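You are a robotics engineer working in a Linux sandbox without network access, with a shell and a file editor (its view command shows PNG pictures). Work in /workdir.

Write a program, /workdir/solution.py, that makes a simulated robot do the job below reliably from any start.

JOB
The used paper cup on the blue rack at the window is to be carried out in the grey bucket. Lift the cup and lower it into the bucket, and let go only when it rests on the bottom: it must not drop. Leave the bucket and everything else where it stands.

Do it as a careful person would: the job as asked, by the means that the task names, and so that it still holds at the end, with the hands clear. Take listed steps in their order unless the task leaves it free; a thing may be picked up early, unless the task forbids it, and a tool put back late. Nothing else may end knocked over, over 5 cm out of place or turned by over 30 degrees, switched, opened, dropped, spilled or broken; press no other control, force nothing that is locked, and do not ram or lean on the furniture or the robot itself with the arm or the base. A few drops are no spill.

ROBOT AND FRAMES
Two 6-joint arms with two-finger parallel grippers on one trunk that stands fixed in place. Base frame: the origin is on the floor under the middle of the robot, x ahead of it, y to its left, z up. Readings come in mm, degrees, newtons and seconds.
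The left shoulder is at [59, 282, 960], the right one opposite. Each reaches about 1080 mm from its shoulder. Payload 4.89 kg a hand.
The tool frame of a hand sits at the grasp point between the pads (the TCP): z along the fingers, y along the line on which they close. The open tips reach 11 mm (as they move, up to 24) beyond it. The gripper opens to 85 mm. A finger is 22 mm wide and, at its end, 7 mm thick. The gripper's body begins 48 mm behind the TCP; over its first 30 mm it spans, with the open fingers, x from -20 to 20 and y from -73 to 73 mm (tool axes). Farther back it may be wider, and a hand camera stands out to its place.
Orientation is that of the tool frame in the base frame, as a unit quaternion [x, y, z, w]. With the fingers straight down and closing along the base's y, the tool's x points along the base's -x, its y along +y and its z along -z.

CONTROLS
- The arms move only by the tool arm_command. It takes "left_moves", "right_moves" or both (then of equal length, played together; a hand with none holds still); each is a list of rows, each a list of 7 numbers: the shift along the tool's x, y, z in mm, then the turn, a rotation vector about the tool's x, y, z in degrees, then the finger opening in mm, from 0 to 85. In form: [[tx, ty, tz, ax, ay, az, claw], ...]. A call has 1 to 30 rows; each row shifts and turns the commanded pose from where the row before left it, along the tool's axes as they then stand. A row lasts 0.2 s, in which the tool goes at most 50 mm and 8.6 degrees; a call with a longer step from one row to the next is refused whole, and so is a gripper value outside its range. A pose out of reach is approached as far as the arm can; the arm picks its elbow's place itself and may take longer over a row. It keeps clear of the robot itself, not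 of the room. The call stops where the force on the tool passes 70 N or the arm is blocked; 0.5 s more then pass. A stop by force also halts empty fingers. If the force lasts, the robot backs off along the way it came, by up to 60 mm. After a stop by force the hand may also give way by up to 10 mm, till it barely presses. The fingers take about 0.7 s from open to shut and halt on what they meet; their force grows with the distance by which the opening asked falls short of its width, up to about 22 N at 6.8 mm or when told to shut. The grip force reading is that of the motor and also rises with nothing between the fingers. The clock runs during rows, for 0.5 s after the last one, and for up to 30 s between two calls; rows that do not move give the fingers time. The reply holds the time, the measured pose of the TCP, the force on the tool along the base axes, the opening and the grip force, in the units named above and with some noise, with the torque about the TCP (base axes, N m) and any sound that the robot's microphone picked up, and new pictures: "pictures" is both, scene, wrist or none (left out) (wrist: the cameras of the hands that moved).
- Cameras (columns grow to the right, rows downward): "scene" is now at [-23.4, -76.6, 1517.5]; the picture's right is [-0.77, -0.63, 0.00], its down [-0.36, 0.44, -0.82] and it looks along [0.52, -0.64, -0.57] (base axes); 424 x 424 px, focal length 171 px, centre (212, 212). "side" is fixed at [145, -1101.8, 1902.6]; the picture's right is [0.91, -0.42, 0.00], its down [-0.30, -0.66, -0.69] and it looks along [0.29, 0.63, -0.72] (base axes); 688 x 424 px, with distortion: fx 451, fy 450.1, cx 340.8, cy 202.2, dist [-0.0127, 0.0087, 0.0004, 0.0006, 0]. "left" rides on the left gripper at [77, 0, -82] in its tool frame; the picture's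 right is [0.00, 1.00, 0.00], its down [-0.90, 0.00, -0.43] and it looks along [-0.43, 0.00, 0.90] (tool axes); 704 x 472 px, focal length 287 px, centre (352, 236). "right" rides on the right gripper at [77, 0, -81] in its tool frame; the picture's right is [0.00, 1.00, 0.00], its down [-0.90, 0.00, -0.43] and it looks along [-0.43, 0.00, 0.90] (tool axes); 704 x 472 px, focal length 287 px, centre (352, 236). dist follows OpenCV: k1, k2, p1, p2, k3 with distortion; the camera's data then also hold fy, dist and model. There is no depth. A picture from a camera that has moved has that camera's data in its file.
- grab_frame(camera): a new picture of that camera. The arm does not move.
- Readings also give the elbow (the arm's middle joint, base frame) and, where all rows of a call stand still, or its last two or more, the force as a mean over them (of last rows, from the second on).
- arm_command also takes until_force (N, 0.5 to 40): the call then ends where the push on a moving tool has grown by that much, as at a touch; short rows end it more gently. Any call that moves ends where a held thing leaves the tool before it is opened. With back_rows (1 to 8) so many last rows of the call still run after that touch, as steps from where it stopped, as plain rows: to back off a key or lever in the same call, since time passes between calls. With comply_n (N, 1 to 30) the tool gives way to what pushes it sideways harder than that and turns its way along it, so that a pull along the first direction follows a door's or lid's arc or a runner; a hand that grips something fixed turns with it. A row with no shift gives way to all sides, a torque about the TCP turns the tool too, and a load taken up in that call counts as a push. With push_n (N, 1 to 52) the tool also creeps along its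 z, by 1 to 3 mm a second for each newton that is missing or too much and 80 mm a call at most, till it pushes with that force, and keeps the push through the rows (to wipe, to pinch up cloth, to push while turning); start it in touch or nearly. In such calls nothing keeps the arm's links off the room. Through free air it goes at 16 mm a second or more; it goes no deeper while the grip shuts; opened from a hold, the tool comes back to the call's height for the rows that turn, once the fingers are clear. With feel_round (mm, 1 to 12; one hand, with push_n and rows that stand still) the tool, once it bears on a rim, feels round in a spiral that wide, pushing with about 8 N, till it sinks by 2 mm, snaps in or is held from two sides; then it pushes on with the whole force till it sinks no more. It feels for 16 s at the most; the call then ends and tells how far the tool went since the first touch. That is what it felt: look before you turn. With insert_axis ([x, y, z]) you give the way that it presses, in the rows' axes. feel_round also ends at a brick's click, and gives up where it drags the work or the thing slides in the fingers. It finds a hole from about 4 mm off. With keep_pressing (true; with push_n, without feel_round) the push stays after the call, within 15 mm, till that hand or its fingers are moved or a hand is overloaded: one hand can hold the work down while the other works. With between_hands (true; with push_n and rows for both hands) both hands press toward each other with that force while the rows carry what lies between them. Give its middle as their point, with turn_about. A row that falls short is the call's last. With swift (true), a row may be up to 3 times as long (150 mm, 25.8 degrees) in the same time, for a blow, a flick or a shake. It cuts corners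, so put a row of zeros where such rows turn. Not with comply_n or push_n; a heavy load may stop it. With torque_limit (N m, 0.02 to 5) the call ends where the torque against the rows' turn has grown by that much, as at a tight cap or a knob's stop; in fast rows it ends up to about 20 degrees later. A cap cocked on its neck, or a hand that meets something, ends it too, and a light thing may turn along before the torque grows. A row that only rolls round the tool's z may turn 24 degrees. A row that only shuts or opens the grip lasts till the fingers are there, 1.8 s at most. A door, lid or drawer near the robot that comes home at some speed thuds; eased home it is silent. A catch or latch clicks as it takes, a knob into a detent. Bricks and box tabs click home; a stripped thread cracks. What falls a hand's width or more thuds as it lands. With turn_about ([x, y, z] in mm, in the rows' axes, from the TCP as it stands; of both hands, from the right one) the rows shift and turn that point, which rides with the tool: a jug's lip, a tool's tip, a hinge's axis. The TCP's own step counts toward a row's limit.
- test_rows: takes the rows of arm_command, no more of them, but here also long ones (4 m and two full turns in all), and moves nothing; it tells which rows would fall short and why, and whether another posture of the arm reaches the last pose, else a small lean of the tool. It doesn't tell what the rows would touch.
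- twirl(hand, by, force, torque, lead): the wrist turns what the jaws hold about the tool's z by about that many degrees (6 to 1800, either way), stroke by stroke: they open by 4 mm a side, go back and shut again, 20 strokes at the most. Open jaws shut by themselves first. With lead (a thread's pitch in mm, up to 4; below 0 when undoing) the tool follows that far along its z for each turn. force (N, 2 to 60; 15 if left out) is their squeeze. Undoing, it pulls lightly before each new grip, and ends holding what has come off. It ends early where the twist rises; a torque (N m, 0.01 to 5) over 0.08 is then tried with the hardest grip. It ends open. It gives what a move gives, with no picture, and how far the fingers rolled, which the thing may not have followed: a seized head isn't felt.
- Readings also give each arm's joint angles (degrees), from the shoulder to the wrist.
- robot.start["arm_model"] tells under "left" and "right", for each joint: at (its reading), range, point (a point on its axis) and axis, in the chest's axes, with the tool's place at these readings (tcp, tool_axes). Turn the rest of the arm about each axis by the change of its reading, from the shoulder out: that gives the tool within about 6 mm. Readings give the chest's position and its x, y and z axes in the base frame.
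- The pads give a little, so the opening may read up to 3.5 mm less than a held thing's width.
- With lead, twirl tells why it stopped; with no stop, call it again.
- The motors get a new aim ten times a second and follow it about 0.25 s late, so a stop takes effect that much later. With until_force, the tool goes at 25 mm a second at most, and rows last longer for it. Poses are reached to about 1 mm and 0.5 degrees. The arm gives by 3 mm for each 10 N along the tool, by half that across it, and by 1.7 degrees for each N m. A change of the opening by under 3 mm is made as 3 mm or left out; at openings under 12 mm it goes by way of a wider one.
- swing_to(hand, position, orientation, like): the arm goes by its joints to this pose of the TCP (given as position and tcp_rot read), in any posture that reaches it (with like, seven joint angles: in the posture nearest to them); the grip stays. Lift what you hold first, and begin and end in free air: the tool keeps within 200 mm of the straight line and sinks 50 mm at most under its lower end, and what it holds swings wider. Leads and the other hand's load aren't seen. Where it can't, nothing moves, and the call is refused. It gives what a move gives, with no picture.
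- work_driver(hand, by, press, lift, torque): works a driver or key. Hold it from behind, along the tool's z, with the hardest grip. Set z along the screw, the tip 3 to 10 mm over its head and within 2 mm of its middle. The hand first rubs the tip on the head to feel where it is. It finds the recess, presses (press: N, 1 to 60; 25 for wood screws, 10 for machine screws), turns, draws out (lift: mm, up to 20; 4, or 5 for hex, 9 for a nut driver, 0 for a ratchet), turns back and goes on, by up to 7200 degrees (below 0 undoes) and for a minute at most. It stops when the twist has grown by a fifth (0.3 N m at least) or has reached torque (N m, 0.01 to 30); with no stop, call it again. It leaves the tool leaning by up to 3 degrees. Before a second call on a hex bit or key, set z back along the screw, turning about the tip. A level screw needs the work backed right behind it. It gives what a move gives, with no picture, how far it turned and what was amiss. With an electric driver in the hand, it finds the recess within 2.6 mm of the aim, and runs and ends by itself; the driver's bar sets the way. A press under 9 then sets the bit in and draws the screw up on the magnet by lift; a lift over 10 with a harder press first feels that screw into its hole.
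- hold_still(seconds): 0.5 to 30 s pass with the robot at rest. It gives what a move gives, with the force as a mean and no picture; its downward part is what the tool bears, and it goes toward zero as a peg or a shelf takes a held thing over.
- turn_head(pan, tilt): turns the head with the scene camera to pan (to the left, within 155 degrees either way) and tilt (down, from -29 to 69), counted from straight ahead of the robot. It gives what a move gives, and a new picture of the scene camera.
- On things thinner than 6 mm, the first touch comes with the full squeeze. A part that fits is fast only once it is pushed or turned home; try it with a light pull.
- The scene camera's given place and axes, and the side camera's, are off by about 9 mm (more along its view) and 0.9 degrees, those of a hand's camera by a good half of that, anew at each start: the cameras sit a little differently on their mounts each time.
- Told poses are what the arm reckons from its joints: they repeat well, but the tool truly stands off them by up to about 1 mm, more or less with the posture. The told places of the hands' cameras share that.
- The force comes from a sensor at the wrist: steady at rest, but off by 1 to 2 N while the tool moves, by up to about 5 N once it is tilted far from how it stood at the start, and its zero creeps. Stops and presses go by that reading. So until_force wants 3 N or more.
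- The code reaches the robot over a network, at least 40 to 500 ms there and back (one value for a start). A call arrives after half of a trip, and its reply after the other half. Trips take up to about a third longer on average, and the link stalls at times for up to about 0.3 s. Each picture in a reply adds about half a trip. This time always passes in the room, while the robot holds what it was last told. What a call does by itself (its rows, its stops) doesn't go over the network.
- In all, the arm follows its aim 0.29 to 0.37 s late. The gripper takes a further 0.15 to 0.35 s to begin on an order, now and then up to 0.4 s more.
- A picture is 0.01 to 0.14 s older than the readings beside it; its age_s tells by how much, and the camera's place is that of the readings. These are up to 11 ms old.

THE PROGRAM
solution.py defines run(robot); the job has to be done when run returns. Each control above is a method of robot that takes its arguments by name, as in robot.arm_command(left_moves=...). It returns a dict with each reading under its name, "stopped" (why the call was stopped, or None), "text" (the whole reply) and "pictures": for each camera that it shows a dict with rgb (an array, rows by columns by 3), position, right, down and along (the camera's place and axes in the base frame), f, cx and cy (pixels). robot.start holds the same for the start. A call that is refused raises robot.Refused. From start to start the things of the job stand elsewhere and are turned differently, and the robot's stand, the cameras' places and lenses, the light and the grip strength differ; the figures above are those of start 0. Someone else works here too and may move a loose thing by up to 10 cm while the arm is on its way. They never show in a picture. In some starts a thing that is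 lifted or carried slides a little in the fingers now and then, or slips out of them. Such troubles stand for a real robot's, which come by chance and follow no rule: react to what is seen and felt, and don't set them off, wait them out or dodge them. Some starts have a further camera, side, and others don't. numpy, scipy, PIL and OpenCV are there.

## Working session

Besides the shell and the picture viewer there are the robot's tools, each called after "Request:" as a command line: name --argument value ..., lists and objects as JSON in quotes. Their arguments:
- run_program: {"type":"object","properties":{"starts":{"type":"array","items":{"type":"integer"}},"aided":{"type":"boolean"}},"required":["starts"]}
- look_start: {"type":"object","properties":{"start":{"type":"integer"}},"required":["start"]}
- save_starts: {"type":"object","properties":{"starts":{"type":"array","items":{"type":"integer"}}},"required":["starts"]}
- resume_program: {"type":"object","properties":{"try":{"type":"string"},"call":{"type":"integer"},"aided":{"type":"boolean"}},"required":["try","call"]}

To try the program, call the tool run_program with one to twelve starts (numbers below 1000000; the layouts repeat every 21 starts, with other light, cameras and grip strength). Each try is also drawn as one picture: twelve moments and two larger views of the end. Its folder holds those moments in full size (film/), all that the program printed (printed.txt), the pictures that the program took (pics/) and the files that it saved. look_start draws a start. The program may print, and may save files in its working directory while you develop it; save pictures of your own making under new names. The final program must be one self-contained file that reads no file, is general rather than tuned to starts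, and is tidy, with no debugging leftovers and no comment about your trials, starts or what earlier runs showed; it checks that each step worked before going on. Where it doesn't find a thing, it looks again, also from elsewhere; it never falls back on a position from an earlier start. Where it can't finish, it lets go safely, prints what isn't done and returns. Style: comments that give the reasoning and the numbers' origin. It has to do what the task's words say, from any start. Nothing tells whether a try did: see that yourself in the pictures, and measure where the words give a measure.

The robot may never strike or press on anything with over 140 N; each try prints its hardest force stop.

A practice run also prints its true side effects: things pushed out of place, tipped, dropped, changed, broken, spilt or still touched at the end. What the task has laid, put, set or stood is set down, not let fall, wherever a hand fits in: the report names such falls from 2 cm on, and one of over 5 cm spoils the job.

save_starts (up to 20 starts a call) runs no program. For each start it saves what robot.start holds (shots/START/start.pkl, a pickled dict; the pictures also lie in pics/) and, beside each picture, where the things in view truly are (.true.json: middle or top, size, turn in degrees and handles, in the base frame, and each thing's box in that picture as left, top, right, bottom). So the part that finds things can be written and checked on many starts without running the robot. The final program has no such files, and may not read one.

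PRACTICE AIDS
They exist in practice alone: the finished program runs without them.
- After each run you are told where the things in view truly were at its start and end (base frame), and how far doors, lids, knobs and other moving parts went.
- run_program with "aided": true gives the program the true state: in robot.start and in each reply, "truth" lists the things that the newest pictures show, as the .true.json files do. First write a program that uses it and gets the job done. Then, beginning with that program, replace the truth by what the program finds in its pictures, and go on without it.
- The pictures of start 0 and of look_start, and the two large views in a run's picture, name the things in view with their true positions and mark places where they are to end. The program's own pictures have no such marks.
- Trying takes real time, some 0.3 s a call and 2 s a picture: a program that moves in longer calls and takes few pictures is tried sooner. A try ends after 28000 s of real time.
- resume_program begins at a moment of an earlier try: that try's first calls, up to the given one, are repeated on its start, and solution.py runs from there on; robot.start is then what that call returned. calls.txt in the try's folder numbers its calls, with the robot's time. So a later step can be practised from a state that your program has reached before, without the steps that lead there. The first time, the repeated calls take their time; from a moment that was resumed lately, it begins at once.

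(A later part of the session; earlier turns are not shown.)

View /tmp/a.png

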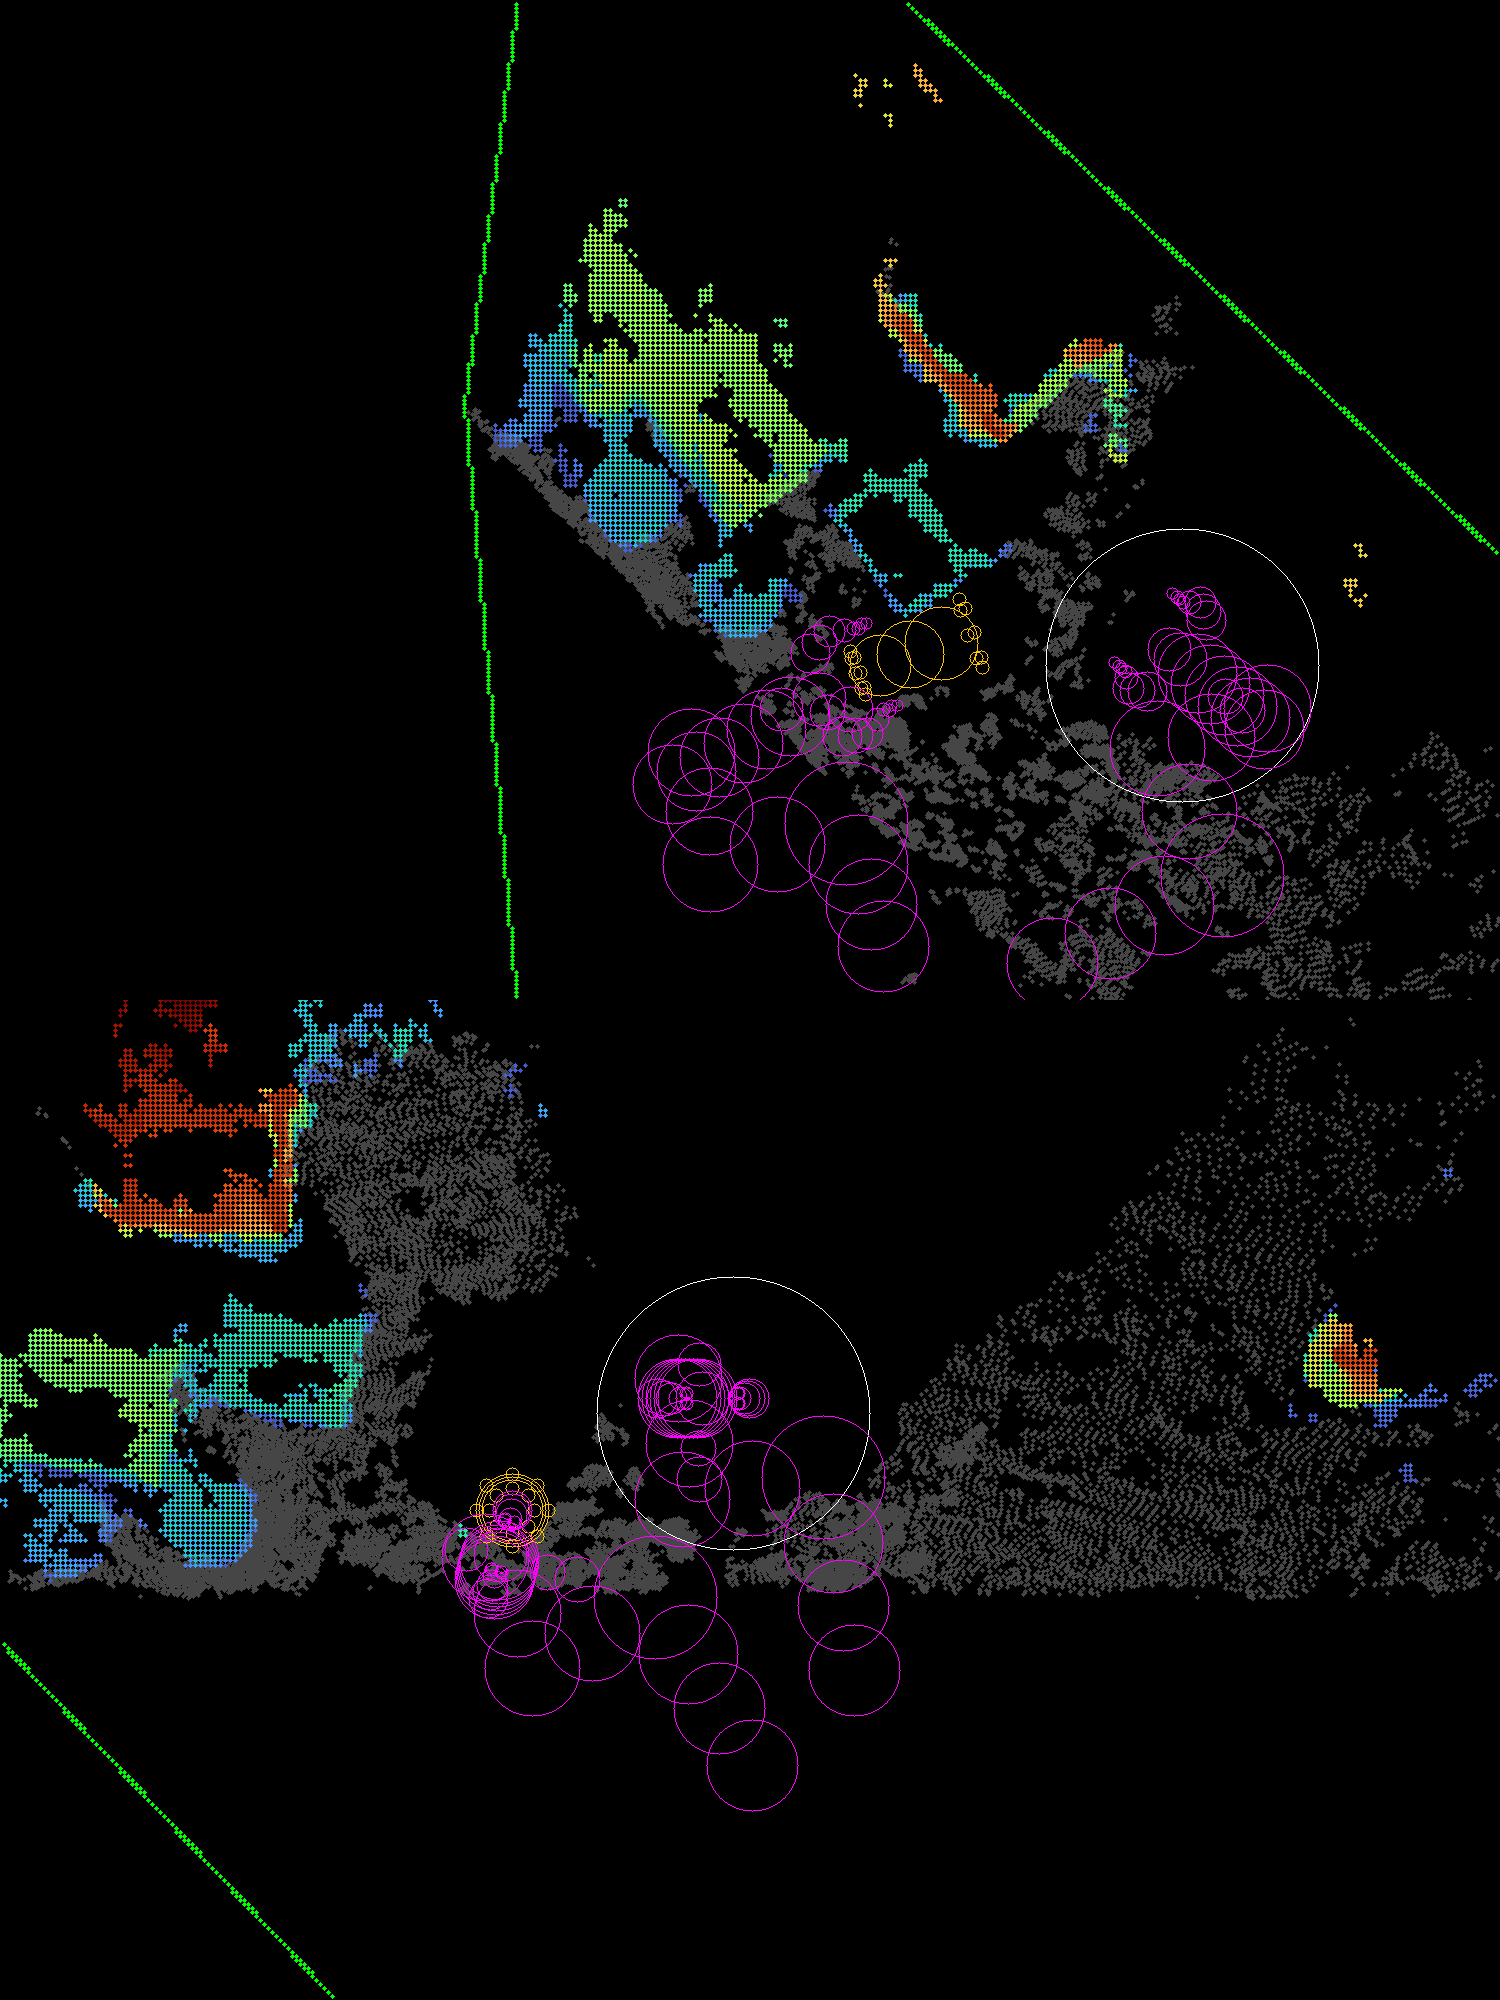

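```bash
cd /workdir && wc -l src/*.py && cat build.sh && cat src/a_base.py src/b_arm.py
```

```text
  160 src/a_base.py
   99 src/b_arm.py
  288 src/c_vision.py
  105 src/d_space.py
  146 src/e_plan.py
  304 src/f_job.py
 1102 total
#!/bin/bash
cd /workdir
cat src/*.py > final.py
if [ "$1" = final ]; then cp final.py solution.py; else cat final.py dev/wrap.py > solution.py; fi
python3 -m py_compile solution.py
"""Lower the paper cup into the bucket and let go of it when it rests on the bottom.

The right hand does the work and its camera does the looking:
  1. Three pictures side by side give the rack's height and the things on it.
     Cup and bucket are found by matching their known shapes to the pictures.
  2. The cup is taken by one end, so that the hand stays above it in the bucket:
     by a pinch on the rim, or, where the rim can't be reached, round its foot.
     A ball model of hand, wrist and forearm picks the way with the most room.
  3. The cup goes down into the bucket until the wrist feels the bottom.
Every step is checked. After a setback the hand clears off and looks afresh.

Lengths are in mm, angles in degrees, forces in N. A pose is a 4 x 4 matrix in the
base frame; most functions take whole arrays of poses.
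"""
from collections import namedtuple

import cv2
import numpy as np
from scipy.spatial import ConvexHull, cKDTree
from scipy.spatial.transform import Rotation

X, Y, Z = np.eye(3)

# Cup and bucket are cones, with their frame in the middle of the foot and z toward
# the mouth. Their measures: height, and radius at the foot, under the rim and of the rim.
Cone = namedtuple("Cone", "height r_foot r_top r_rim")
CUP = Cone(132.0, 28.5, 40.0, 42.0)
BUCKET = Cone(265.0, 103.0, 130.0, 137.0)
# The cup is white with two tan bands: height of each edge, and +1 where tan lies above it.
BAND_EDGES = np.array([(27.0, 1), (52.5, -1), (79.0, 1), (104.0, -1)])
BUCKET_FLOOR = 4.0  # thickness of the bucket's bottom
BOTTOM_RADIUS = 99.5  # inside the bucket

WIDE_OPEN = 85.0


class Setback(Exception):
    """A step did not work out."""


# ---------------------------------------------------------------- geometry

def length(v):
    return np.linalg.norm(v, axis=-1)


def unit(v):
    return v / np.maximum(length(v), 1e-9)[..., None]


def dot(a, b):
    return (a * b).sum(-1)


def vector(x, y, z):
    return np.stack(np.broadcast_arrays(x, y, z), -1).astype(float)


def combinations(*choices):
    """Every combination of the choices, as one array for each of them."""
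    return [values.ravel() for values in np.meshgrid(*choices, indexing="ij")]


def shift(v):
    pose = np.tile(np.eye(4), np.shape(v)[:-1] + (1, 1))
    pose[..., :3, 3] = v
    return pose


def turn(axis, degrees):
    rotvec = axis * np.radians(degrees)[..., None]
    pose = shift(np.zeros(rotvec.shape))
    matrices = Rotation.from_rotvec(rotvec.reshape(-1, 3)).as_matrix()
    pose[..., :3, :3] = matrices.reshape(rotvec.shape + (3,))
    return pose


def frame(origin, z, x):
    pose = shift(origin)
    pose[..., :3, :3] = np.stack([x, np.cross(z, x), z], -1)
    return pose


def place(pose):
    return pose[..., :3, 3]


def axis(pose):
    return pose[..., :3, 2]


def carry(pose, points):
    """Points given in the frame of a pose, in the base frame."""
    return points @ np.swapaxes(pose[..., :3, :3], -1, -2) + place(pose)[..., None, :]


def angle(a, b):
    return np.degrees(np.arccos(np.clip(dot(a, b), -1, 1)))


def heading(v):
    return np.degrees(np.arctan2(v[..., 1], v[..., 0]))


def level(degrees):
    """The horizontal unit vector with this heading."""
    return vector(np.cos(np.radians(degrees)), np.sin(np.radians(degrees)), 0)


def middle(cup):
    return place(cup) + axis(cup) * CUP.height / 2


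def lowest(cup):
    """Height of the cup's lowest point."""
    rise = axis(cup)[..., 2]
    slant = np.sqrt(np.maximum(1 - rise ** 2, 0))
    return place(cup)[..., 2] + np.minimum(-CUP.r_foot * slant,
                                           CUP.height * rise - CUP.r_rim * slant)


# The cup rests on its foot, on its side (the wide rim lifts its axis) or on its rim.
# These are the angles of its axis from the vertical.
UPRIGHT = 0.0
LYING = 90 - np.degrees(np.arctan((CUP.r_rim - CUP.r_foot) / CUP.height))
INVERTED = 180.0


def resting(x, y, yaw, tilt, ground):
    """Pose of a cup that touches the ground with its middle over x, y."""
    cup = turn(Z, yaw) @ turn(Y, tilt) @ shift(-Z * CUP.height / 2)
    return shift(vector(x, y, ground - lowest(cup))) @ cup


def cup_balls():
    """The cup as balls (x, y, z, radius): three along its axis, and rings for its two edges."""
    ring = level(np.arange(0, 360, 45))
    return np.vstack([[(0, 0, 30, 31), (0, 0, 62, 34), (0, 0, 95, 37)],
                      np.c_[ring * (CUP.r_foot - 6) + Z * 6, np.full(8, 7)],
                      np.c_[ring * (CUP.r_rim - 6) + Z * (CUP.height - 6), np.full(8, 7)]])


def hand_balls(opening):
    """The hand as balls (x, y, z, radius) in the tool frame, after the gripper's measures."""
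    tip = 24 - 13 * (opening / 85) ** 2  # the tips swing from 24 (shut) back to 11 (open)
    pad = opening / 2
    finger = np.array([(-5, pad + 4, tip - 6, 6), (5, pad + 4, tip - 6, 6),
                       (-5, pad + 4, tip - 17, 7), (5, pad + 4, tip - 17, 7),
                       (0, pad + 8, tip - 31, 12), (0, pad + 15, tip - 48, 16),
                       (0, pad / 2 + 31, tip / 2 - 57, 18), (0, 46, -66, 20)])
    body = [(0, 0, -75, 27), (-34, 0, -100, 22)] + [(0, 0, z, 40) for z in range(-115, -280, -32)]
    camera = [(50, 0, -105, 18), (81, 0, -98, 23)]
    return np.vstack([finger, finger * (1, -1, 1, 1), body, camera])


def with_cup(balls, cup_in_hand):
    held = cup_balls()
    return np.vstack([balls, np.c_[carry(cup_in_hand, held[:, :3]), held[:, 3]]])


# ---------------------------------------------------------------- the right arm

# From robot.start["arm_model"]: a point on the first joint's axis at shoulder height, upper
# arm and forearm, the two wrist links, and how far the tool works beside that axis.
SHOULDER = np.array([60.0, -420.0, 960.0])
UPPER_ARM, FOREARM, WRIST_LINK, TOOL_LINK, SIDE_OFFSET = 425.0, 392.0, 100.0, 242.0, 134.0
FOREARM_OFFSET = 127.0  # the forearm runs this far to the right of the tool's plane


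def wrist_axes(tcp, z):
    """The last wrist joint, the normal of the arm's plane, and the direction of the wrist link."""
    last = tcp - TOOL_LINK * z
    span = np.maximum(length((last - SHOULDER)[..., :2]), SIDE_OFFSET)
    left = level(heading(last - SHOULDER) - np.degrees(np.arcsin(SIDE_OFFSET / span)) + 90)
    return last, left, unit(np.cross(z, left))


def rolled(tcp, z, roll):
    """The tool's pose with the last joint at this angle; at 0 the camera faces the wrist."""
    link = wrist_axes(tcp, z)[2]
    roll = np.radians(roll)[..., None]
    return frame(tcp, z, -link * np.cos(roll) - np.cross(z, link) * np.sin(roll))


class Posture:
    """The arm, elbow up, for poses of the tool."""

    def __init__(self, tool):
        self.tool = tool
        self.last, self.left, self.link = wrist_axes(place(tool), axis(tool))
        self.first = self.last - WRIST_LINK * self.link
        self.chord = self.first - SHOULDER - SIDE_OFFSET * self.left
        self.spare_reach = UPPER_ARM + FOREARM - length(self.chord)
        self.roll = np.degrees(np.arctan2(dot(tool[..., :3, 1], self.link),
                                          -dot(tool[..., :3, 0], self.link)))

    def ease(self):
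        """Millimetres or degrees to the nearest limit: full stretch, the wrist too near the
        shoulder, the last joint's stop at 175, and the joint before it, which lines up
        with its neighbours at 0 and brings the camera to the forearm at 154."""
        bend = angle(axis(self.tool), self.left)
        return np.min([self.spare_reach, length((self.last - SHOULDER)[..., :2]) - 210,
                       165 - np.abs(self.roll), bend - 18, 151 - bend], 0)

    def balls(self):
        """Centres and radii of balls round the wrist and the forearm's outer half."""
        span = np.minimum(length(self.chord), UPPER_ARM + FOREARM)[..., None]
        back = (FOREARM ** 2 - UPPER_ARM ** 2 + span ** 2) / (2 * span)
        up = np.sqrt(np.maximum(FOREARM ** 2 - back ** 2, 0))
        to_elbow = up * np.cross(unit(self.chord), self.left) - back * unit(self.chord)
        end = self.first - FOREARM_OFFSET * self.left
        centres = [self.last + 20 * self.link, self.last - 45 * self.link, self.first + 15 * self.left,
                   self.first - 55 * self.left, end] + [end + k * to_elbow for k in (0.17, 0.33, 0.5)]
        return np.stack(centres, -2), np.array([44, 44, 48, 48, 62, 50, 46, 46])


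def leaned(tool, pivot):
    """Poses that are out of reach, leaned forward about a pivot (tool frame) until they aren't."""
    tool = np.array(tool)
    poses = tool.reshape(-1, 4, 4)
    short = np.arange(len(poses))
    for _ in range(30):
        posture = Posture(poses[short])
        needs = posture.spare_reach < 14
        short = short[needs]
        if len(short) == 0:
            break
        centre = carry(poses[short], pivot[None])[:, 0]
        poses[short] = shift(centre) @ turn(posture.left[needs], -1.5) @ shift(-centre) @ poses[short]
    return tool


def between(start, goal, step):
    """Poses on a straight way, at most `step` mm and 7 degrees apart, with start and goal.

    The last joint's angle is blended, not the orientation, so it never passes its stop.
    """
    rolls = Posture(np.array([start, goal])).roll

    def divided(parts):
        t = np.linspace(0, 1, parts + 1)[:, None]
        return rolled((1 - t) * place(start) + t * place(goal),
                      unit((1 - t) * axis(start) + t * axis(goal)), np.linspace(*rolls, parts + 1))

    turns = length(steps(divided(100))[:, 3:])
    return divided(int(max(length(place(goal) - place(start)) / step, 100 * turns.max() / 7)) + 1)


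def route(poses, step):
    return np.concatenate([np.array(poses[:1])]
                          + [between(a, b, step)[1:] for a, b in zip(poses, poses[1:])])


def steps(poses):
    """Shift and turn from each pose to the next, as arm_command takes them."""
    change = np.linalg.inv(poses[:-1]) @ poses[1:]
    return np.c_[place(change), Rotation.from_matrix(change[:, :3, :3]).as_rotvec(degrees=True)]
```

```bash
cd /workdir && cat src/c_vision.py
```

```text
# ---------------------------------------------------------------- seeing

class View:
    """A picture of the hand's camera, as two maps that don't depend on the exposure.

    warm is log(red / blue): white and grey are near 0, the tan bands 0.65 above that,
    the blue rack 0.3 below. bright is log(green). What the hand hides is NaN in both.
    """

    def __init__(self, picture, tool, mount_error, hiding):
        self.rgb, self.tool = picture["rgb"], tool
        self.eye = np.array(picture["position"], float) + tool[:3, :3] @ mount_error
        self.axes = np.array([picture["right"], picture["down"], picture["along"]], float)
        self.f = picture["f"]
        self.centre = np.array([picture["cx"], picture["cy"]]) - 0.5
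        # The blur and the added 8 keep the grain of dark parts out of the logarithm.
        log = np.log(cv2.GaussianBlur(self.rgb.astype(np.float32), (0, 0), 0.8) + 8)
        self.warm, self.bright = log[..., 0] - log[..., 2], log[..., 1].copy()
        hidden = np.zeros(self.warm.shape, np.uint8)
        centres = carry(tool, hiding[:, :3])
        depths = (centres - self.eye) @ self.axes[2]
        for (u, v), radius, depth in zip(self.pixel(centres), hiding[:, 3], depths):
            if depth > 2 * radius:
                cv2.circle(hidden, (int(u), int(v)), int(self.f * (radius + 2) / depth), 1, -1)
        self.warm[hidden > 0] = self.bright[hidden > 0] = np.nan

    def pixel(self, points):
        seen = (points - self.eye) @ self.axes.T
        return seen[..., :2] * self.f / np.maximum(seen[..., 2:], 1) + self.centre

    def read(self, image, points):
        """The image's values at an array of rows by columns of points; NaN outside it."""
        return cv2.remap(image, self.pixel(points).astype(np.float32), None, cv2.INTER_LINEAR,
                         borderMode=cv2.BORDER_CONSTANT, borderValue=np.nan)


class Sight:
    """How a cone looks from an eye, for an array of poses of the cone."""

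    def __init__(self, cone, poses, eye):
        self.cone, self.eye = cone, eye
        self.foot, self.axis = place(poses)[:, None], axis(poses)[:, None]
        self.slope = (cone.r_top - cone.r_foot) / cone.height
        self.eye_height = dot(eye - self.foot, self.axis)
        aside = eye - self.foot - self.eye_height[..., None] * self.axis
        self.front = unit(aside + 1e-6)
        # The outer wall is seen as far as this angle round from the front.
        self.limb = np.arccos(np.clip((cone.r_foot + self.slope * self.eye_height)
                                      / np.maximum(length(aside), 1e-6), -1, 1))

    def outward(self, around):
        return (np.cos(around)[..., None] * self.front
                + np.sin(around)[..., None] * np.cross(self.axis, self.front))

    def arc(self, near, count, part=1.0):
        """Outward directions along the near or far part of a circle, and the angle each stands for."""
        half = np.where(near, self.limb, np.pi - self.limb) * part
        around = np.where(near, 0, np.pi) + half * ((np.arange(count) + 0.5) * 2 / count - 1)
        return self.outward(around), np.broadcast_to(2 * half / count, around.shape)

    def outline(self, gap):
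        """Points just inside and just outside the outline, and the length each pair stands for."""
        height, r_foot, _, r_rim = self.cone
        points, runs = [], []
        for near, count, h, r in ((self.eye_height < height, 28, height, r_rim),
                                  (self.eye_height > 0, 12, 0, r_foot)):
            out, span = self.arc(near, count)
            points.append(self.foot + h * self.axis + r * out)
            runs.append(np.cross(self.axis, out) * (r * span)[..., None])
        h = ((np.arange(8) + 0.5) * height / 8)[:, None]
        has_sides = ((self.limb > 0) & (self.limb < np.pi))[..., None]
        for out in (self.outward(self.limb), self.outward(-self.limb)):
            points.append(self.foot + h * self.axis + (r_foot + self.slope * h) * out)
            runs.append(np.repeat((self.axis + self.slope * out) * height / 8 * has_sides, 8, 1))
        points = np.concatenate(points, 1)
        across = np.cross(np.concatenate(runs, 1), unit(points - self.eye))
        outside = np.sign(dot(across, points - self.foot - self.axis * height / 2))
        step = gap * unit(across) * outside[..., None]
        return points - step, points + step, length(across)

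    def bands(self, gap):
        """Like outline, for the tan and the white side of the cup's band edges."""
        out, span = (np.repeat(a, len(BAND_EDGES), 1) for a in self.arc(True, 8, 0.85))
        h, tan_side = np.tile(BAND_EDGES, (8, 1)).T
        r = self.cone.r_foot + self.slope * h
        points = self.foot + h[:, None] * self.axis + r[:, None] * out
        facing = np.clip(dot(unit(self.eye - points), out - self.slope * self.axis), 0, 1)
        # A slanting view shortens the step, but it has to stay within the 25 mm band.
        along = np.minimum(gap / np.maximum(facing, 0.1), 10) * tan_side
        step = along[..., None] * (self.axis + self.slope * out)
        return points + step, points - step, span * r * np.minimum(2.5 * facing, 1)


def agreement(contrasts, weights):
    """Share of the model's edges that show their contrast, from -1 to 1.

    Hidden edges don't count, but less than 60 % of the model can't give full marks.
    """
    contrasts, weights = np.concatenate(contrasts, 1), np.concatenate(weights, 1)
    seen = (weights * ~np.isnan(contrasts)).sum(1)
    return np.nansum(np.tanh(contrasts) * weights, 1) / np.maximum(seen, 0.6 * weights.sum(1))


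def cup_match(view, cups, gap):
    """The cup is warmer and brighter than what is round it, and its bands are warmer still."""
    sight = Sight(CUP, cups, view.eye)
    pale = view.warm + 0.35 * view.bright
    inside, outside, outline_weight = sight.outline(gap)
    tan, white, band_weight = sight.bands(gap)
    # 0.25 is about a third of the full contrasts, so that shade doesn't matter.
    return agreement([(view.read(pale, inside) - view.read(pale, outside)) / 0.25,
                      (view.read(view.warm, tan) - view.read(view.warm, white)) / 0.25],
                     [outline_weight, band_weight])


def bucket_match(view, buckets, gap):
    """The bucket is warmer than the rack and darker than the window behind it,
    has a light lip round a dark mouth, and is all of one colour."""
    inside, outside, outline_weight = Sight(BUCKET, buckets, view.eye).outline(gap)
    colour = view.read(view.warm, inside)
    warmer = colour - view.read(view.warm, outside)
    darker = view.read(view.bright, outside) - view.read(view.bright, inside)
    ring = level(np.arange(0, 360, 10))
    lip = carry(buckets, ring * (BUCKET.r_rim - 4) + Z * BUCKET.height)
    mouth = carry(buckets, ring * (BUCKET.r_rim - 8 - 2 * gap) + Z * BUCKET.height)
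    lighter = view.read(view.bright, lip) - view.read(view.bright, mouth)
    lip_weight = np.full(lighter.shape, 2 * np.pi * BUCKET.r_rim / len(ring))
    # Grey spans a warmth of about 0.25 from light to shade; blue cartons lie far below it.
    grey = np.clip(2 - np.abs(colour) / 0.4, 0, 1)
    greyness = np.nansum(grey, 1) / np.maximum(np.isfinite(grey).sum(1), 1)
    return greyness ** 2 * agreement([np.maximum(warmer / 0.12, darker / 0.4), lighter / 0.2],
                                     [outline_weight, lip_weight])


def bottom_match(view, buckets, gap):
    """From above, the bucket's bottom is lighter than the wall round it, and the rim ends in an edge."""
    ring = level(np.arange(0, 360, 6))
    inside, outside = (view.read(view.bright, carry(buckets, ring * r + Z * BUCKET_FLOOR))
                       for r in (BOTTOM_RADIUS - gap, BOTTOM_RADIUS + gap))
    # The rim is half as far from the camera, so half the gap is as many pixels.
    on_rim, off_rim = (carry(buckets, ring * r + Z * BUCKET.height)
                       for r in (BUCKET.r_rim - gap / 2, BUCKET.r_rim + gap / 2))
    edge = np.hypot((view.read(view.warm, on_rim) - view.read(view.warm, off_rim)) / 0.15,
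                    (view.read(view.bright, on_rim) - view.read(view.bright, off_rim)) / 0.4)
    return agreement([(inside - outside) / 0.15, edge], [np.ones(edge.shape)] * 2)


def finger_match(view, offsets, gap):
    """The wide open fingers are darker than what is behind them, or of another colour."""
    pad, along = WIDE_OPEN / 2, np.linspace(0, 1, 8)
    # The outline of a fingertip (22 wide less its rounded edge, 7 thick, 11 beyond the TCP),
    # and which way is in.
    edges = [(vector(-9.5, pad, 7 - 27 * along), Y), (vector(14 * along - 6, pad, 11.5), Y),
             (vector(11, pad + 1.5 + 4 * along, 11), -1.3 * X), (vector(11, pad + 6.7, 10 - 6 * along), -Y)]
    inside, outside = (
        carry(view.tool @ offsets, np.vstack([(points + step * inward) * (1, side, 1)
                                              for points, inward in edges for side in (1, -1)]))
        for step in (gap, -gap))
    darker = view.read(view.bright, outside) - view.read(view.bright, inside)
    tinted = np.abs(view.read(view.warm, outside) - view.read(view.warm, inside))
    return agreement([(darker + 0.5 * tinted) / 0.5], [np.ones(darker.shape)])


def fit(match, views, model, guess, spread, gaps):
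    """Pose and match of the best model(*parameters) near a guess.

    It samples round the guess and keeps the best eighth, again and again. A wide gap
    across the edges draws the model in from afar, a narrow one then sets it exactly.
    """
    def rate(parameters, gap):
        poses = model(*parameters.T)
        return np.mean([match(view, poses, gap) for view in views], 0)

    random = np.random.default_rng(0)
    guess, spread = np.array(guess, float), np.array(spread, float)
    count = 40 * len(guess)
    for gap in np.repeat(gaps, 3):
        samples = guess + spread * random.standard_normal((count, len(guess)))
        best = samples[np.argsort(-rate(samples, gap))[:count // 8]]
        guess, spread = best.mean(0), 0.35 * spread + 0.75 * best.std(0)
    return model(*guess), rate(guess[None], gaps[-1])[0]


def best_of(results, least):
    pose, match = max(results, key=lambda result: result[1])
    return pose if match >= least else None


def peaks(spots, values, count):
    """The best spots that lie more than a cup's radius apart."""
    values, found = values.copy(), []
    for _ in range(count):
        found.append(spots[np.argmax(values)])
        values[length(spots[:, :2] - found[-1][:2]) < CUP.r_rim] = -np.inf
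    return found


def spots_near(centre, radius, step):
    offsets = np.stack(combinations(*[np.arange(-radius, radius + 1, step)] * 2), 1)
    return centre[:2] + offsets[length(offsets) <= radius]


def find_mount_error(views):
    """How far the camera sits from its told place, in tool axes, by where it sees the fingers."""
    def model(x, y, z):
        return shift(vector(x, y, z))

    # Three times the 5 mm that the told place may be off.
    tries = np.stack(combinations(*[np.arange(-15, 16, 2.5)] * 3), 1)
    guess = tries[np.argmax(sum(finger_match(view, model(*tries.T), 2) for view in views))]
    offset, match = fit(finger_match, views, model, guess, (2, 2, 2), (2, 1, 0.6))
    return -place(offset), match


def find_cup(views, ground, centre, radius, least=0.55):
    """Pose of the cup at rest within a radius of a centre, or None."""
    view = views[0]
    # Only places with narrow warm stripes in sight are worth the full model.
    warm = np.nan_to_num(view.warm)
    size = int(view.f * 60 / length(view.eye - centre)) | 1  # 60 mm is over two bands wide
    stripes = cv2.morphologyEx(np.maximum(warm, 0), cv2.MORPH_TOPHAT, np.ones((size, size)))
    stripes = cv2.GaussianBlur(stripes, (0, 0), size / 3)
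    spots = spots_near(centre, radius, 9)
    results = []
    for tilt in (UPRIGHT, LYING, INVERTED):
        def model(x, y, yaw=0.0):
            return resting(x, y, yaw, tilt, ground)

        promise = np.nan_to_num(view.read(stripes, middle(model(*spots.T))[:, None])[:, 0])
        tries = spots[np.argsort(-promise)[:400]]
        if tilt == LYING:
            index, yaw = combinations(np.arange(len(tries)), np.arange(0, 360, 20))
            tries = np.c_[tries[index], yaw]
        for guess in peaks(tries, cup_match(view, model(*tries.T), 7), 2):
            results.append(fit(cup_match, views, model, guess, (6, 6, 8)[:len(guess)], (7, 4, 2.5)))
    return best_of(results, least)


def track_cup(view, cup):
    """Pose of a resting cup from close by, where its size in the picture tells its height too; or None."""
    tilt = angle(axis(cup), Z)

    def model(x, y, ground, yaw=0.0):
        return resting(x, y, yaw, tilt, ground)

    guess = [*middle(cup)[:2], lowest(cup)] + [heading(axis(cup))] * int(abs(tilt - LYING) < 1)
    return best_of([fit(cup_match, [view], model, guess, (7, 7, 4, 4)[:len(guess)], (7, 4, 2.5, 2))], 0.55)


def find_held_cup(view, cup_in_hand):
    """Pose of the cup in the tool frame, or None. Between the pads it can slide and swing about y."""
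    def model(x, y, z, sway, swing):
        return view.tool @ shift(vector(x, y, z)) @ turn(X, sway) @ turn(Y, swing) @ cup_in_hand

    z, swing = combinations(np.arange(-20, 31, 5), np.arange(-45, 46, 5))
    tries = np.c_[0 * z, 0 * z, z, 0 * z, swing]
    guess = tries[np.argmax(cup_match(view, model(*tries.T), 5))]
    cup = best_of([fit(cup_match, [view], model, start, (3, 2, 4, 2, 4), (5, 3, 2))
                   for start in (np.zeros(5), guess)], 0.35)
    return None if cup is None else np.linalg.inv(view.tool) @ cup


def find_bucket(views, rack, centre, radius):
    """Pose of the bucket within a radius of a centre, or None."""
    def model(x, y):
        return shift(vector(x, y, rack))

    spots = spots_near(centre, radius, 12)
    results = [fit(bucket_match, views, model, guess, (8, 8), (9, 6, 4))
               for guess in peaks(spots, bucket_match(views[0], model(*spots.T), 9), 4)]
    return best_of(results, 0.38)


def refit_bucket(views, rack, bucket):
    return fit(bucket_match, views, lambda x, y: shift(vector(x, y, rack)),
               place(bucket)[:2], (8, 8), (6, 4))[0]


def find_bottom(view, bucket):
    """Pose of the bucket from a view into it, within 130 mm of where it was, or None."""
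    def model(x, y):
        return shift(vector(x, y, place(bucket)[2]))

    spots = spots_near(place(bucket), 130, 6)
    return best_of([fit(bottom_match, [view], model, guess, (5, 5), (7, 5, 3.5))
                    for guess in peaks(spots, bottom_match(view, model(*spots.T), 7), 3)], 0.42)
```

```bash
cd /workdir && cat src/d_space.py src/e_plan.py
```

```text
# ---------------------------------------------------------------- free space

def stereo_points(views):
    """Points in space from three views in a row, where both outer views agree with the middle one."""
    left, mid, right = views
    x = unit(right.eye - left.eye)
    z = unit(mid.axes[2] - x * dot(x, mid.axes[2]))
    axes = np.array([x, np.cross(z, x), z])
    lens = np.array([[mid.f, 0, mid.centre[0]], [0, mid.f, mid.centre[1]], [0, 0, 1]])

    def aligned(view, image):
        warp = lens @ axes @ view.axes.T @ np.linalg.inv(lens)
        return cv2.warpPerspective(image, warp, image.shape[1::-1], borderMode=cv2.BORDER_REPLICATE)

    # 96 pixels of parallax reach as near as 180 mm. The penalties are OpenCV's advice for 5 x 5.
    reach = 96
    matcher = cv2.StereoSGBM_create(0, reach, 5, P1=600, P2=4800, disp12MaxDiff=1, uniquenessRatio=8,
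                                    speckleWindowSize=200, speckleRange=1,
                                    mode=cv2.STEREO_SGBM_MODE_HH)

    def parallax(view, order):
        pair = [np.pad(aligned(v, v.rgb)[:, ::order], ((0, 0), (reach, 0), (0, 0))) for v in (mid, view)]
        return matcher.compute(*pair)[:, reach:][:, ::order] / 16

    one, other = parallax(left, -1), parallax(right, 1)
    hand = cv2.dilate(np.isnan(aligned(mid, mid.warm)).astype(np.uint8), np.ones((15, 15)))
    rows, columns = np.nonzero((np.minimum(one, other) > 8) & (np.abs(one - other) < 1.5) & (hand == 0))
    depth = mid.f * length(right.eye - left.eye) / (one + other)[rows, columns]
    rays = vector(columns, rows, 1) @ np.linalg.inv(lens).T
    return mid.eye + (rays * depth[:, None]) @ axes


def rack_height(points):
    """The rack's top is the level with the most points within the arm's working heights; or None."""
    counts, levels = np.histogram(points[:, 2], np.arange(SHOULDER[2] - 300, SHOULDER[2] + 300, 4))
    peak = levels[np.argmax(np.convolve(counts, np.ones(3), "same"))] + 2
    return np.median(points[np.abs(points[:, 2] - peak) < 10, 2]) if counts.max() > 1000 else None


def solid(points, cell):
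    """The points that share their cell with others; lone ones are errors of the stereo."""
    _, index, counts = np.unique(np.round(points / cell), axis=0, return_inverse=True, return_counts=True)
    return points[counts[index.ravel()] >= 5]


class Space:
    """What the arm has to keep clear of: rack, bucket, the other things, and the unseen beyond."""

    MARGIN = 25.0  # wanted round everything: twice the worst error of the pictures

    def __init__(self, points, rack, bucket, cup):
        self.rack, self.bucket = rack, bucket
        above = points[:, 2] - rack
        self.top = solid(points[np.abs(above) < 10], 15)[:, :2]
        in_cup = carry(np.linalg.inv(cup), points) - Z * CUP.height / 2
        is_cup = (length(in_cup[:, :2]) < CUP.r_rim + 10) & (np.abs(in_cup[:, 2]) < CUP.height / 2 + 15)
        is_bucket = length((points - place(bucket))[:, :2]) < BUCKET.r_rim + 40
        is_robot = points[:, 0] < SHOULDER[0] + 150
        things = solid(points[(above > 25) & (above < 500) & ~(is_cup | is_bucket | is_robot)], 10)
        # Things stand on the rack, so what lies under a seen point is taken as filled.
        cells = np.unique(np.round((things - Z * rack) / 5) * 5, axis=0)
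        columns = np.vstack([cells[cells[:, 2] >= drop] - Z * drop for drop in range(0, 500, 10)])
        self.things = cKDTree(np.unique(columns, axis=0) + Z * rack)
        # Window glass doesn't show. So the arm keeps over what is known to be in the room:
        # the rack's top, the bucket, and the robot's own place.
        ring = level(np.arange(0, 360, 15))[:, :2]
        known = [self.top, place(bucket)[:2] + ring * (BUCKET.r_rim + 25), SHOULDER[:2] + ring * 400]
        self.walls = ConvexHull(np.vstack(known)).equations

    def distance(self, points):
        """From points to the nearest obstacle but the rack's top."""
        r = length((points - place(self.bucket))[..., :2])
        h = points[..., 2] - self.rack
        on_wall = np.clip(h, 0, BUCKET.height)
        wall = np.hypot(r - np.interp(on_wall, (0, BUCKET.height), (BOTTOM_RADIUS + 2, BUCKET.r_top - 1)),
                        h - on_wall) - 2
        # Lip, spout and hanging handle, wherever they point: a ring 30 thick round the rim.
        handle = np.hypot(r - BUCKET.r_rim - 9, h - BUCKET.height + 17) - 17
        beyond = (points[..., :2] @ self.walls[:, :2].T + self.walls[:, 2]).max(-1)
        things = self.things.query(points, distance_upper_bound=100)[0]
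        return np.min([wall, handle, -beyond, things], 0)

    def is_bare(self, points):
        """Whether the rack's top was seen under points and 60 mm round them."""
        around = points[..., None, :2] + 60 * level(np.arange(0, 360, 45))[:, :2]
        return cKDTree(self.top).query(around)[0].max(-1) < 12

    def cost(self, tool, opening, cup_in_hand=None):
        """How tight poses of the tool are: 0 with the margin all round, infinite where they can't be."""
        posture = Posture(tool)
        hand = hand_balls(opening)
        arm_centres, arm_radii = posture.balls()
        centres = np.concatenate([carry(tool, hand[:, :3]), arm_centres], -2)
        # The rack's height is known best of all, so it needs 10 mm less of a margin.
        over_rack = centres[..., 2] - self.rack + 10
        room = np.minimum(self.distance(centres), over_rack) - np.r_[hand[:, 3], arm_radii]
        # The balls are a little larger than the hand, so a few mm of overlap is no touch.
        possible = (room.min(-1) > -5) & (posture.ease() > 0)
        if cup_in_hand is not None:
            cup = cup_balls()
            room = np.concatenate([room, self.distance(carry(tool @ cup_in_hand, cup[:, :3])) - cup[:, 3]], -1)
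        cost = (np.maximum(self.MARGIN - room, 0) ** 2).sum(-1) + np.maximum(12 - posture.ease(), 0) ** 2
        return np.where(possible, cost, np.inf)


# ---------------------------------------------------------------- planning

# A grasp: the tool's pose in the cup's frame, the openings for coming or going and for
# holding, and a cost that puts the safer grasps first.
Grasp = namedtuple("Grasp", "pose opening hold cost")


def rim_pinch(side):
    """One finger inside and one outside the wall, along its 7 degree slope, 8 mm below the rim.
    A single wall bears the full squeeze. side puts the camera to the left or the right."""
    return Grasp(frame(vector(37, 0, CUP.height - 8), turn(Y, 7)[:3, :3] @ -Z, side * Y), 44.0, 0.0, 0.0)


def foot_grip(slant):
    """Across the cup 24 mm from its foot, slanting to its axis. The pads meet it where it is
    64 mm wide; 5 mm less holds it and doesn't crush it."""
    return Grasp(shift(24 * Z) @ turn(Y, -slant), 82.0, 59.0, 2000.0 + 20 * slant)


# With these the cup can stand in the bucket while the wrist is still above the rim.
END_GRASPS = [rim_pinch(1), rim_pinch(-1), foot_grip(0), foot_grip(27), foot_grip(33), foot_grip(39)]
# These take a lying cup from above, only to move it to where an end can be reached.
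SIDE_GRASPS = [foot_grip(LYING)._replace(pose=foot_grip(LYING).pose @ turn(Z, 180))]
APPROACH = 70.0  # the last stretch to a grasp runs along the fingers
Pick = namedtuple("Pick", "grasp tool way_in way_out cost")


def raised(tool, cup_in_hand, space, offsets):
    """Ways from poses up to where hand and cup clear the bucket's rim by 35 mm,
    with a sideways offset taken within the first 70 mm."""
    balls = hand_balls(WIDE_OPEN) if cup_in_hand is None else with_cup(hand_balls(WIDE_OPEN), cup_in_hand)
    bottom = (carry(tool, balls[:, :3])[..., 2] - balls[:, 3]).min(-1)
    rise = np.maximum(space.rack + BUCKET.height + 35 - bottom, 1)[..., None] * np.linspace(0, 1, 9)
    moves = rise[..., None] * Z + np.minimum(rise / 70, 1)[..., None] * offsets[..., None, :]
    return leaned(shift(moves) @ tool[..., None, :, :], pivot(cup_in_hand))


def pivot(cup_in_hand):
    return np.zeros(3) if cup_in_hand is None else middle(cup_in_hand)


def way_up(space, tool, opening, cup_in_hand=None):
    """The roomiest way up, straight or slanting, and its cost."""
    offsets = np.vstack([np.zeros(3), 45 * level(np.arange(0, 360, 45))])
    ways = raised(tool, cup_in_hand, space, offsets)
    costs = space.cost(ways, opening, cup_in_hand).mean(-1) + length(offsets)
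    return ways[np.argmin(costs)], costs.min()


def grasp_poses(space, cup, grasp):
    """The tool's poses for a grasp all round the cup's axis, and their costs."""
    tools = cup[..., None, :, :] @ turn(Z, np.arange(0, 360, 15)) @ grasp.pose
    costs = sum(space.cost(tools @ shift(-back * Z), grasp.opening) for back in (0, APPROACH / 2, APPROACH))
    # Other things being equal, the wrist should turn little.
    return tools, costs / 3 + grasp.cost + np.abs(Posture(tools).roll)


def plan_pick(space, cup, grasps):
    """The roomiest of the grasps, with its ways in and out, or None."""
    picks = []
    for grasp in grasps:
        tools, costs = grasp_poses(space, cup, grasp)
        for i in np.argsort(costs)[:4]:
            if np.isfinite(costs[i]):
                way_in, cost_in = way_up(space, tools[i] @ shift(-APPROACH * Z), grasp.opening)
                way_out, cost_out = way_up(space, tools[i], grasp.hold, np.linalg.inv(grasp.pose))
                picks.append(Pick(grasp, tools[i], way_in[::-1], way_out, costs[i] + cost_in + cost_out))
    return min((pick for pick in picks if np.isfinite(pick.cost)), key=lambda pick: pick.cost, default=None)


def plan_descent(space, cup_in_hand, opening):
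    """The roomiest way straight down to where the cup stands on the bucket's bottom, or None."""
    # The end of the cup that is far from the hand goes down. A little tilt that brings the
    # hand nearer to the vertical is allowed: up to 14 degrees the cup settles, at 21 it tips.
    far_end = axis(cup_in_hand) * np.sign(axis(cup_in_hand)[2])
    tilt, yaw, x, y = combinations((0, 6, 12), np.arange(0, 360, 20), *[np.arange(-45, 46, 15)] * 2)
    sideways = unit(np.cross(far_end, Z) + 1e-6 * Y)
    down = turn(sideways, np.minimum(tilt, angle(far_end, Z)))[:, :3, :3] @ far_end
    centre = middle(cup_in_hand)
    upended = np.linalg.inv(frame(np.tile(centre, (len(down), 1)), -down, np.tile(sideways, (len(down), 1))))
    floor = space.rack + BUCKET_FLOOR
    spots = place(space.bucket) + vector(x, y, BUCKET_FLOOR + CUP.height / 2)
    tools = leaned(shift(spots) @ turn(Z, yaw) @ upended, centre)
    tools = shift(vector(0, 0, floor - lowest(tools @ cup_in_hand))) @ tools
    tilt = 90 - np.abs(angle(axis(tools @ cup_in_hand), Z) - 90)
    costs = np.where(tilt <= 14, space.cost(tools, opening, cup_in_hand) + 5 * tilt ** 2, np.inf)
    # Other things being equal, the cup goes to the middle and the wrist turns little.
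    costs += 3 * np.hypot(x, y) + 0.5 * np.abs(Posture(tools).roll)
    best = np.argsort(costs)[:200]
    ways = raised(tools[best], cup_in_hand, space, np.zeros(3))
    costs = costs[best] + space.cost(ways, opening, cup_in_hand).mean(-1)
    return ways[np.argmin(costs), ::-1] if np.isfinite(costs.min()) else None


def plan_shift(space, cup, pick):
    """The way down to a bare spot where a lying cup's foot can be reached, or None."""
    x, y, yaw = combinations(*[np.arange(-280, 281, 40)] * 2, np.arange(0, 360, 20))
    moves = shift(middle(cup) + vector(x, y, 0)) @ turn(Z, yaw) @ shift(-middle(cup))
    moves = moves[space.is_bare(middle(moves @ cup))]
    if len(moves) == 0:
        return None
    cup_in_hand, later = np.linalg.inv(pick.grasp.pose), foot_grip(27)
    from_above = moves @ cup @ turn(Z, 180) @ later.pose
    costs = (space.cost(moves @ pick.tool, pick.grasp.opening, cup_in_hand)
             + sum(space.cost(from_above @ shift(-back * Z), later.opening) for back in (0, APPROACH))
             + length(middle(moves @ cup) - middle(cup)))
    way, cost = way_up(space, moves[np.argmin(costs)] @ pick.tool, pick.grasp.opening, cup_in_hand)
    return way[::-1] if np.isfinite(cost + costs.min()) else None


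def plan_travel(space, start, goal, opening, cup_in_hand):
    """From one pose in free air to another, higher up where the straight way is tight."""
    ways = [[goal]] + [[*leaned(shift(lift * Z) @ np.array([start, goal]), pivot(cup_in_hand)), goal]
                       for lift in (50, 100, 150)]
    costs = [space.cost(route([start] + way, 25)[1:], opening, cup_in_hand).max() + 50 * i
             for i, way in enumerate(ways)]
    return ways[np.argmin(costs)]


BASELINE = 60.0  # between the pictures of a stereo row
CAMERA = np.array([77.0, 0.0, -81.0])  # its place in the tool frame


def plan_views(space, target, toward, slant, distance):
    """Three poses in a row from which the camera sees the target, slanting about toward a heading."""
    aside = np.arange(-90, 91, 10)
    eyes = target - distance * (np.sin(np.radians(slant)) * level(toward + aside) - np.cos(np.radians(slant)) * Z)
    # The camera looks 25 degrees ahead of the fingers. The target is to be 14 degrees
    # above the picture's middle, well clear of them.
    tools = shift(eyes) @ turn(Z, toward + aside) @ turn(Y, 180 - (slant - 25 + 14)) @ shift(-CAMERA)
    # Any lean has to be the same for the whole row: it is that of its farthest pose.
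    slots = np.arange(3)
    rows = leaned(tools[:, None] @ shift(np.outer(slots - 1, BASELINE * Y)), CAMERA)
    leans = angle(axis(rows), axis(tools)[:, None])
    farthest = np.argmax(leans, 1)[:, None]
    rows = (rows[np.arange(len(rows))[:, None], farthest]
            @ shift((slots - farthest)[..., None] * BASELINE * Y))
    costs = np.where(Posture(rows).ease().min(1) > 5, np.abs(aside) + leans.max(1), np.inf)
    if space is not None:
        sight_line = target + np.linspace(0.25, 1, 12)[:, None] * (eyes - target)[:, None]
        costs += space.cost(rows, WIDE_OPEN).max(1) + 3 * np.maximum(45 - space.distance(sight_line).min(1), 0)
    if not np.isfinite(costs.min()):
        raise Setback("no viewpoint is within reach")
    return rows[np.argmin(costs)]
```

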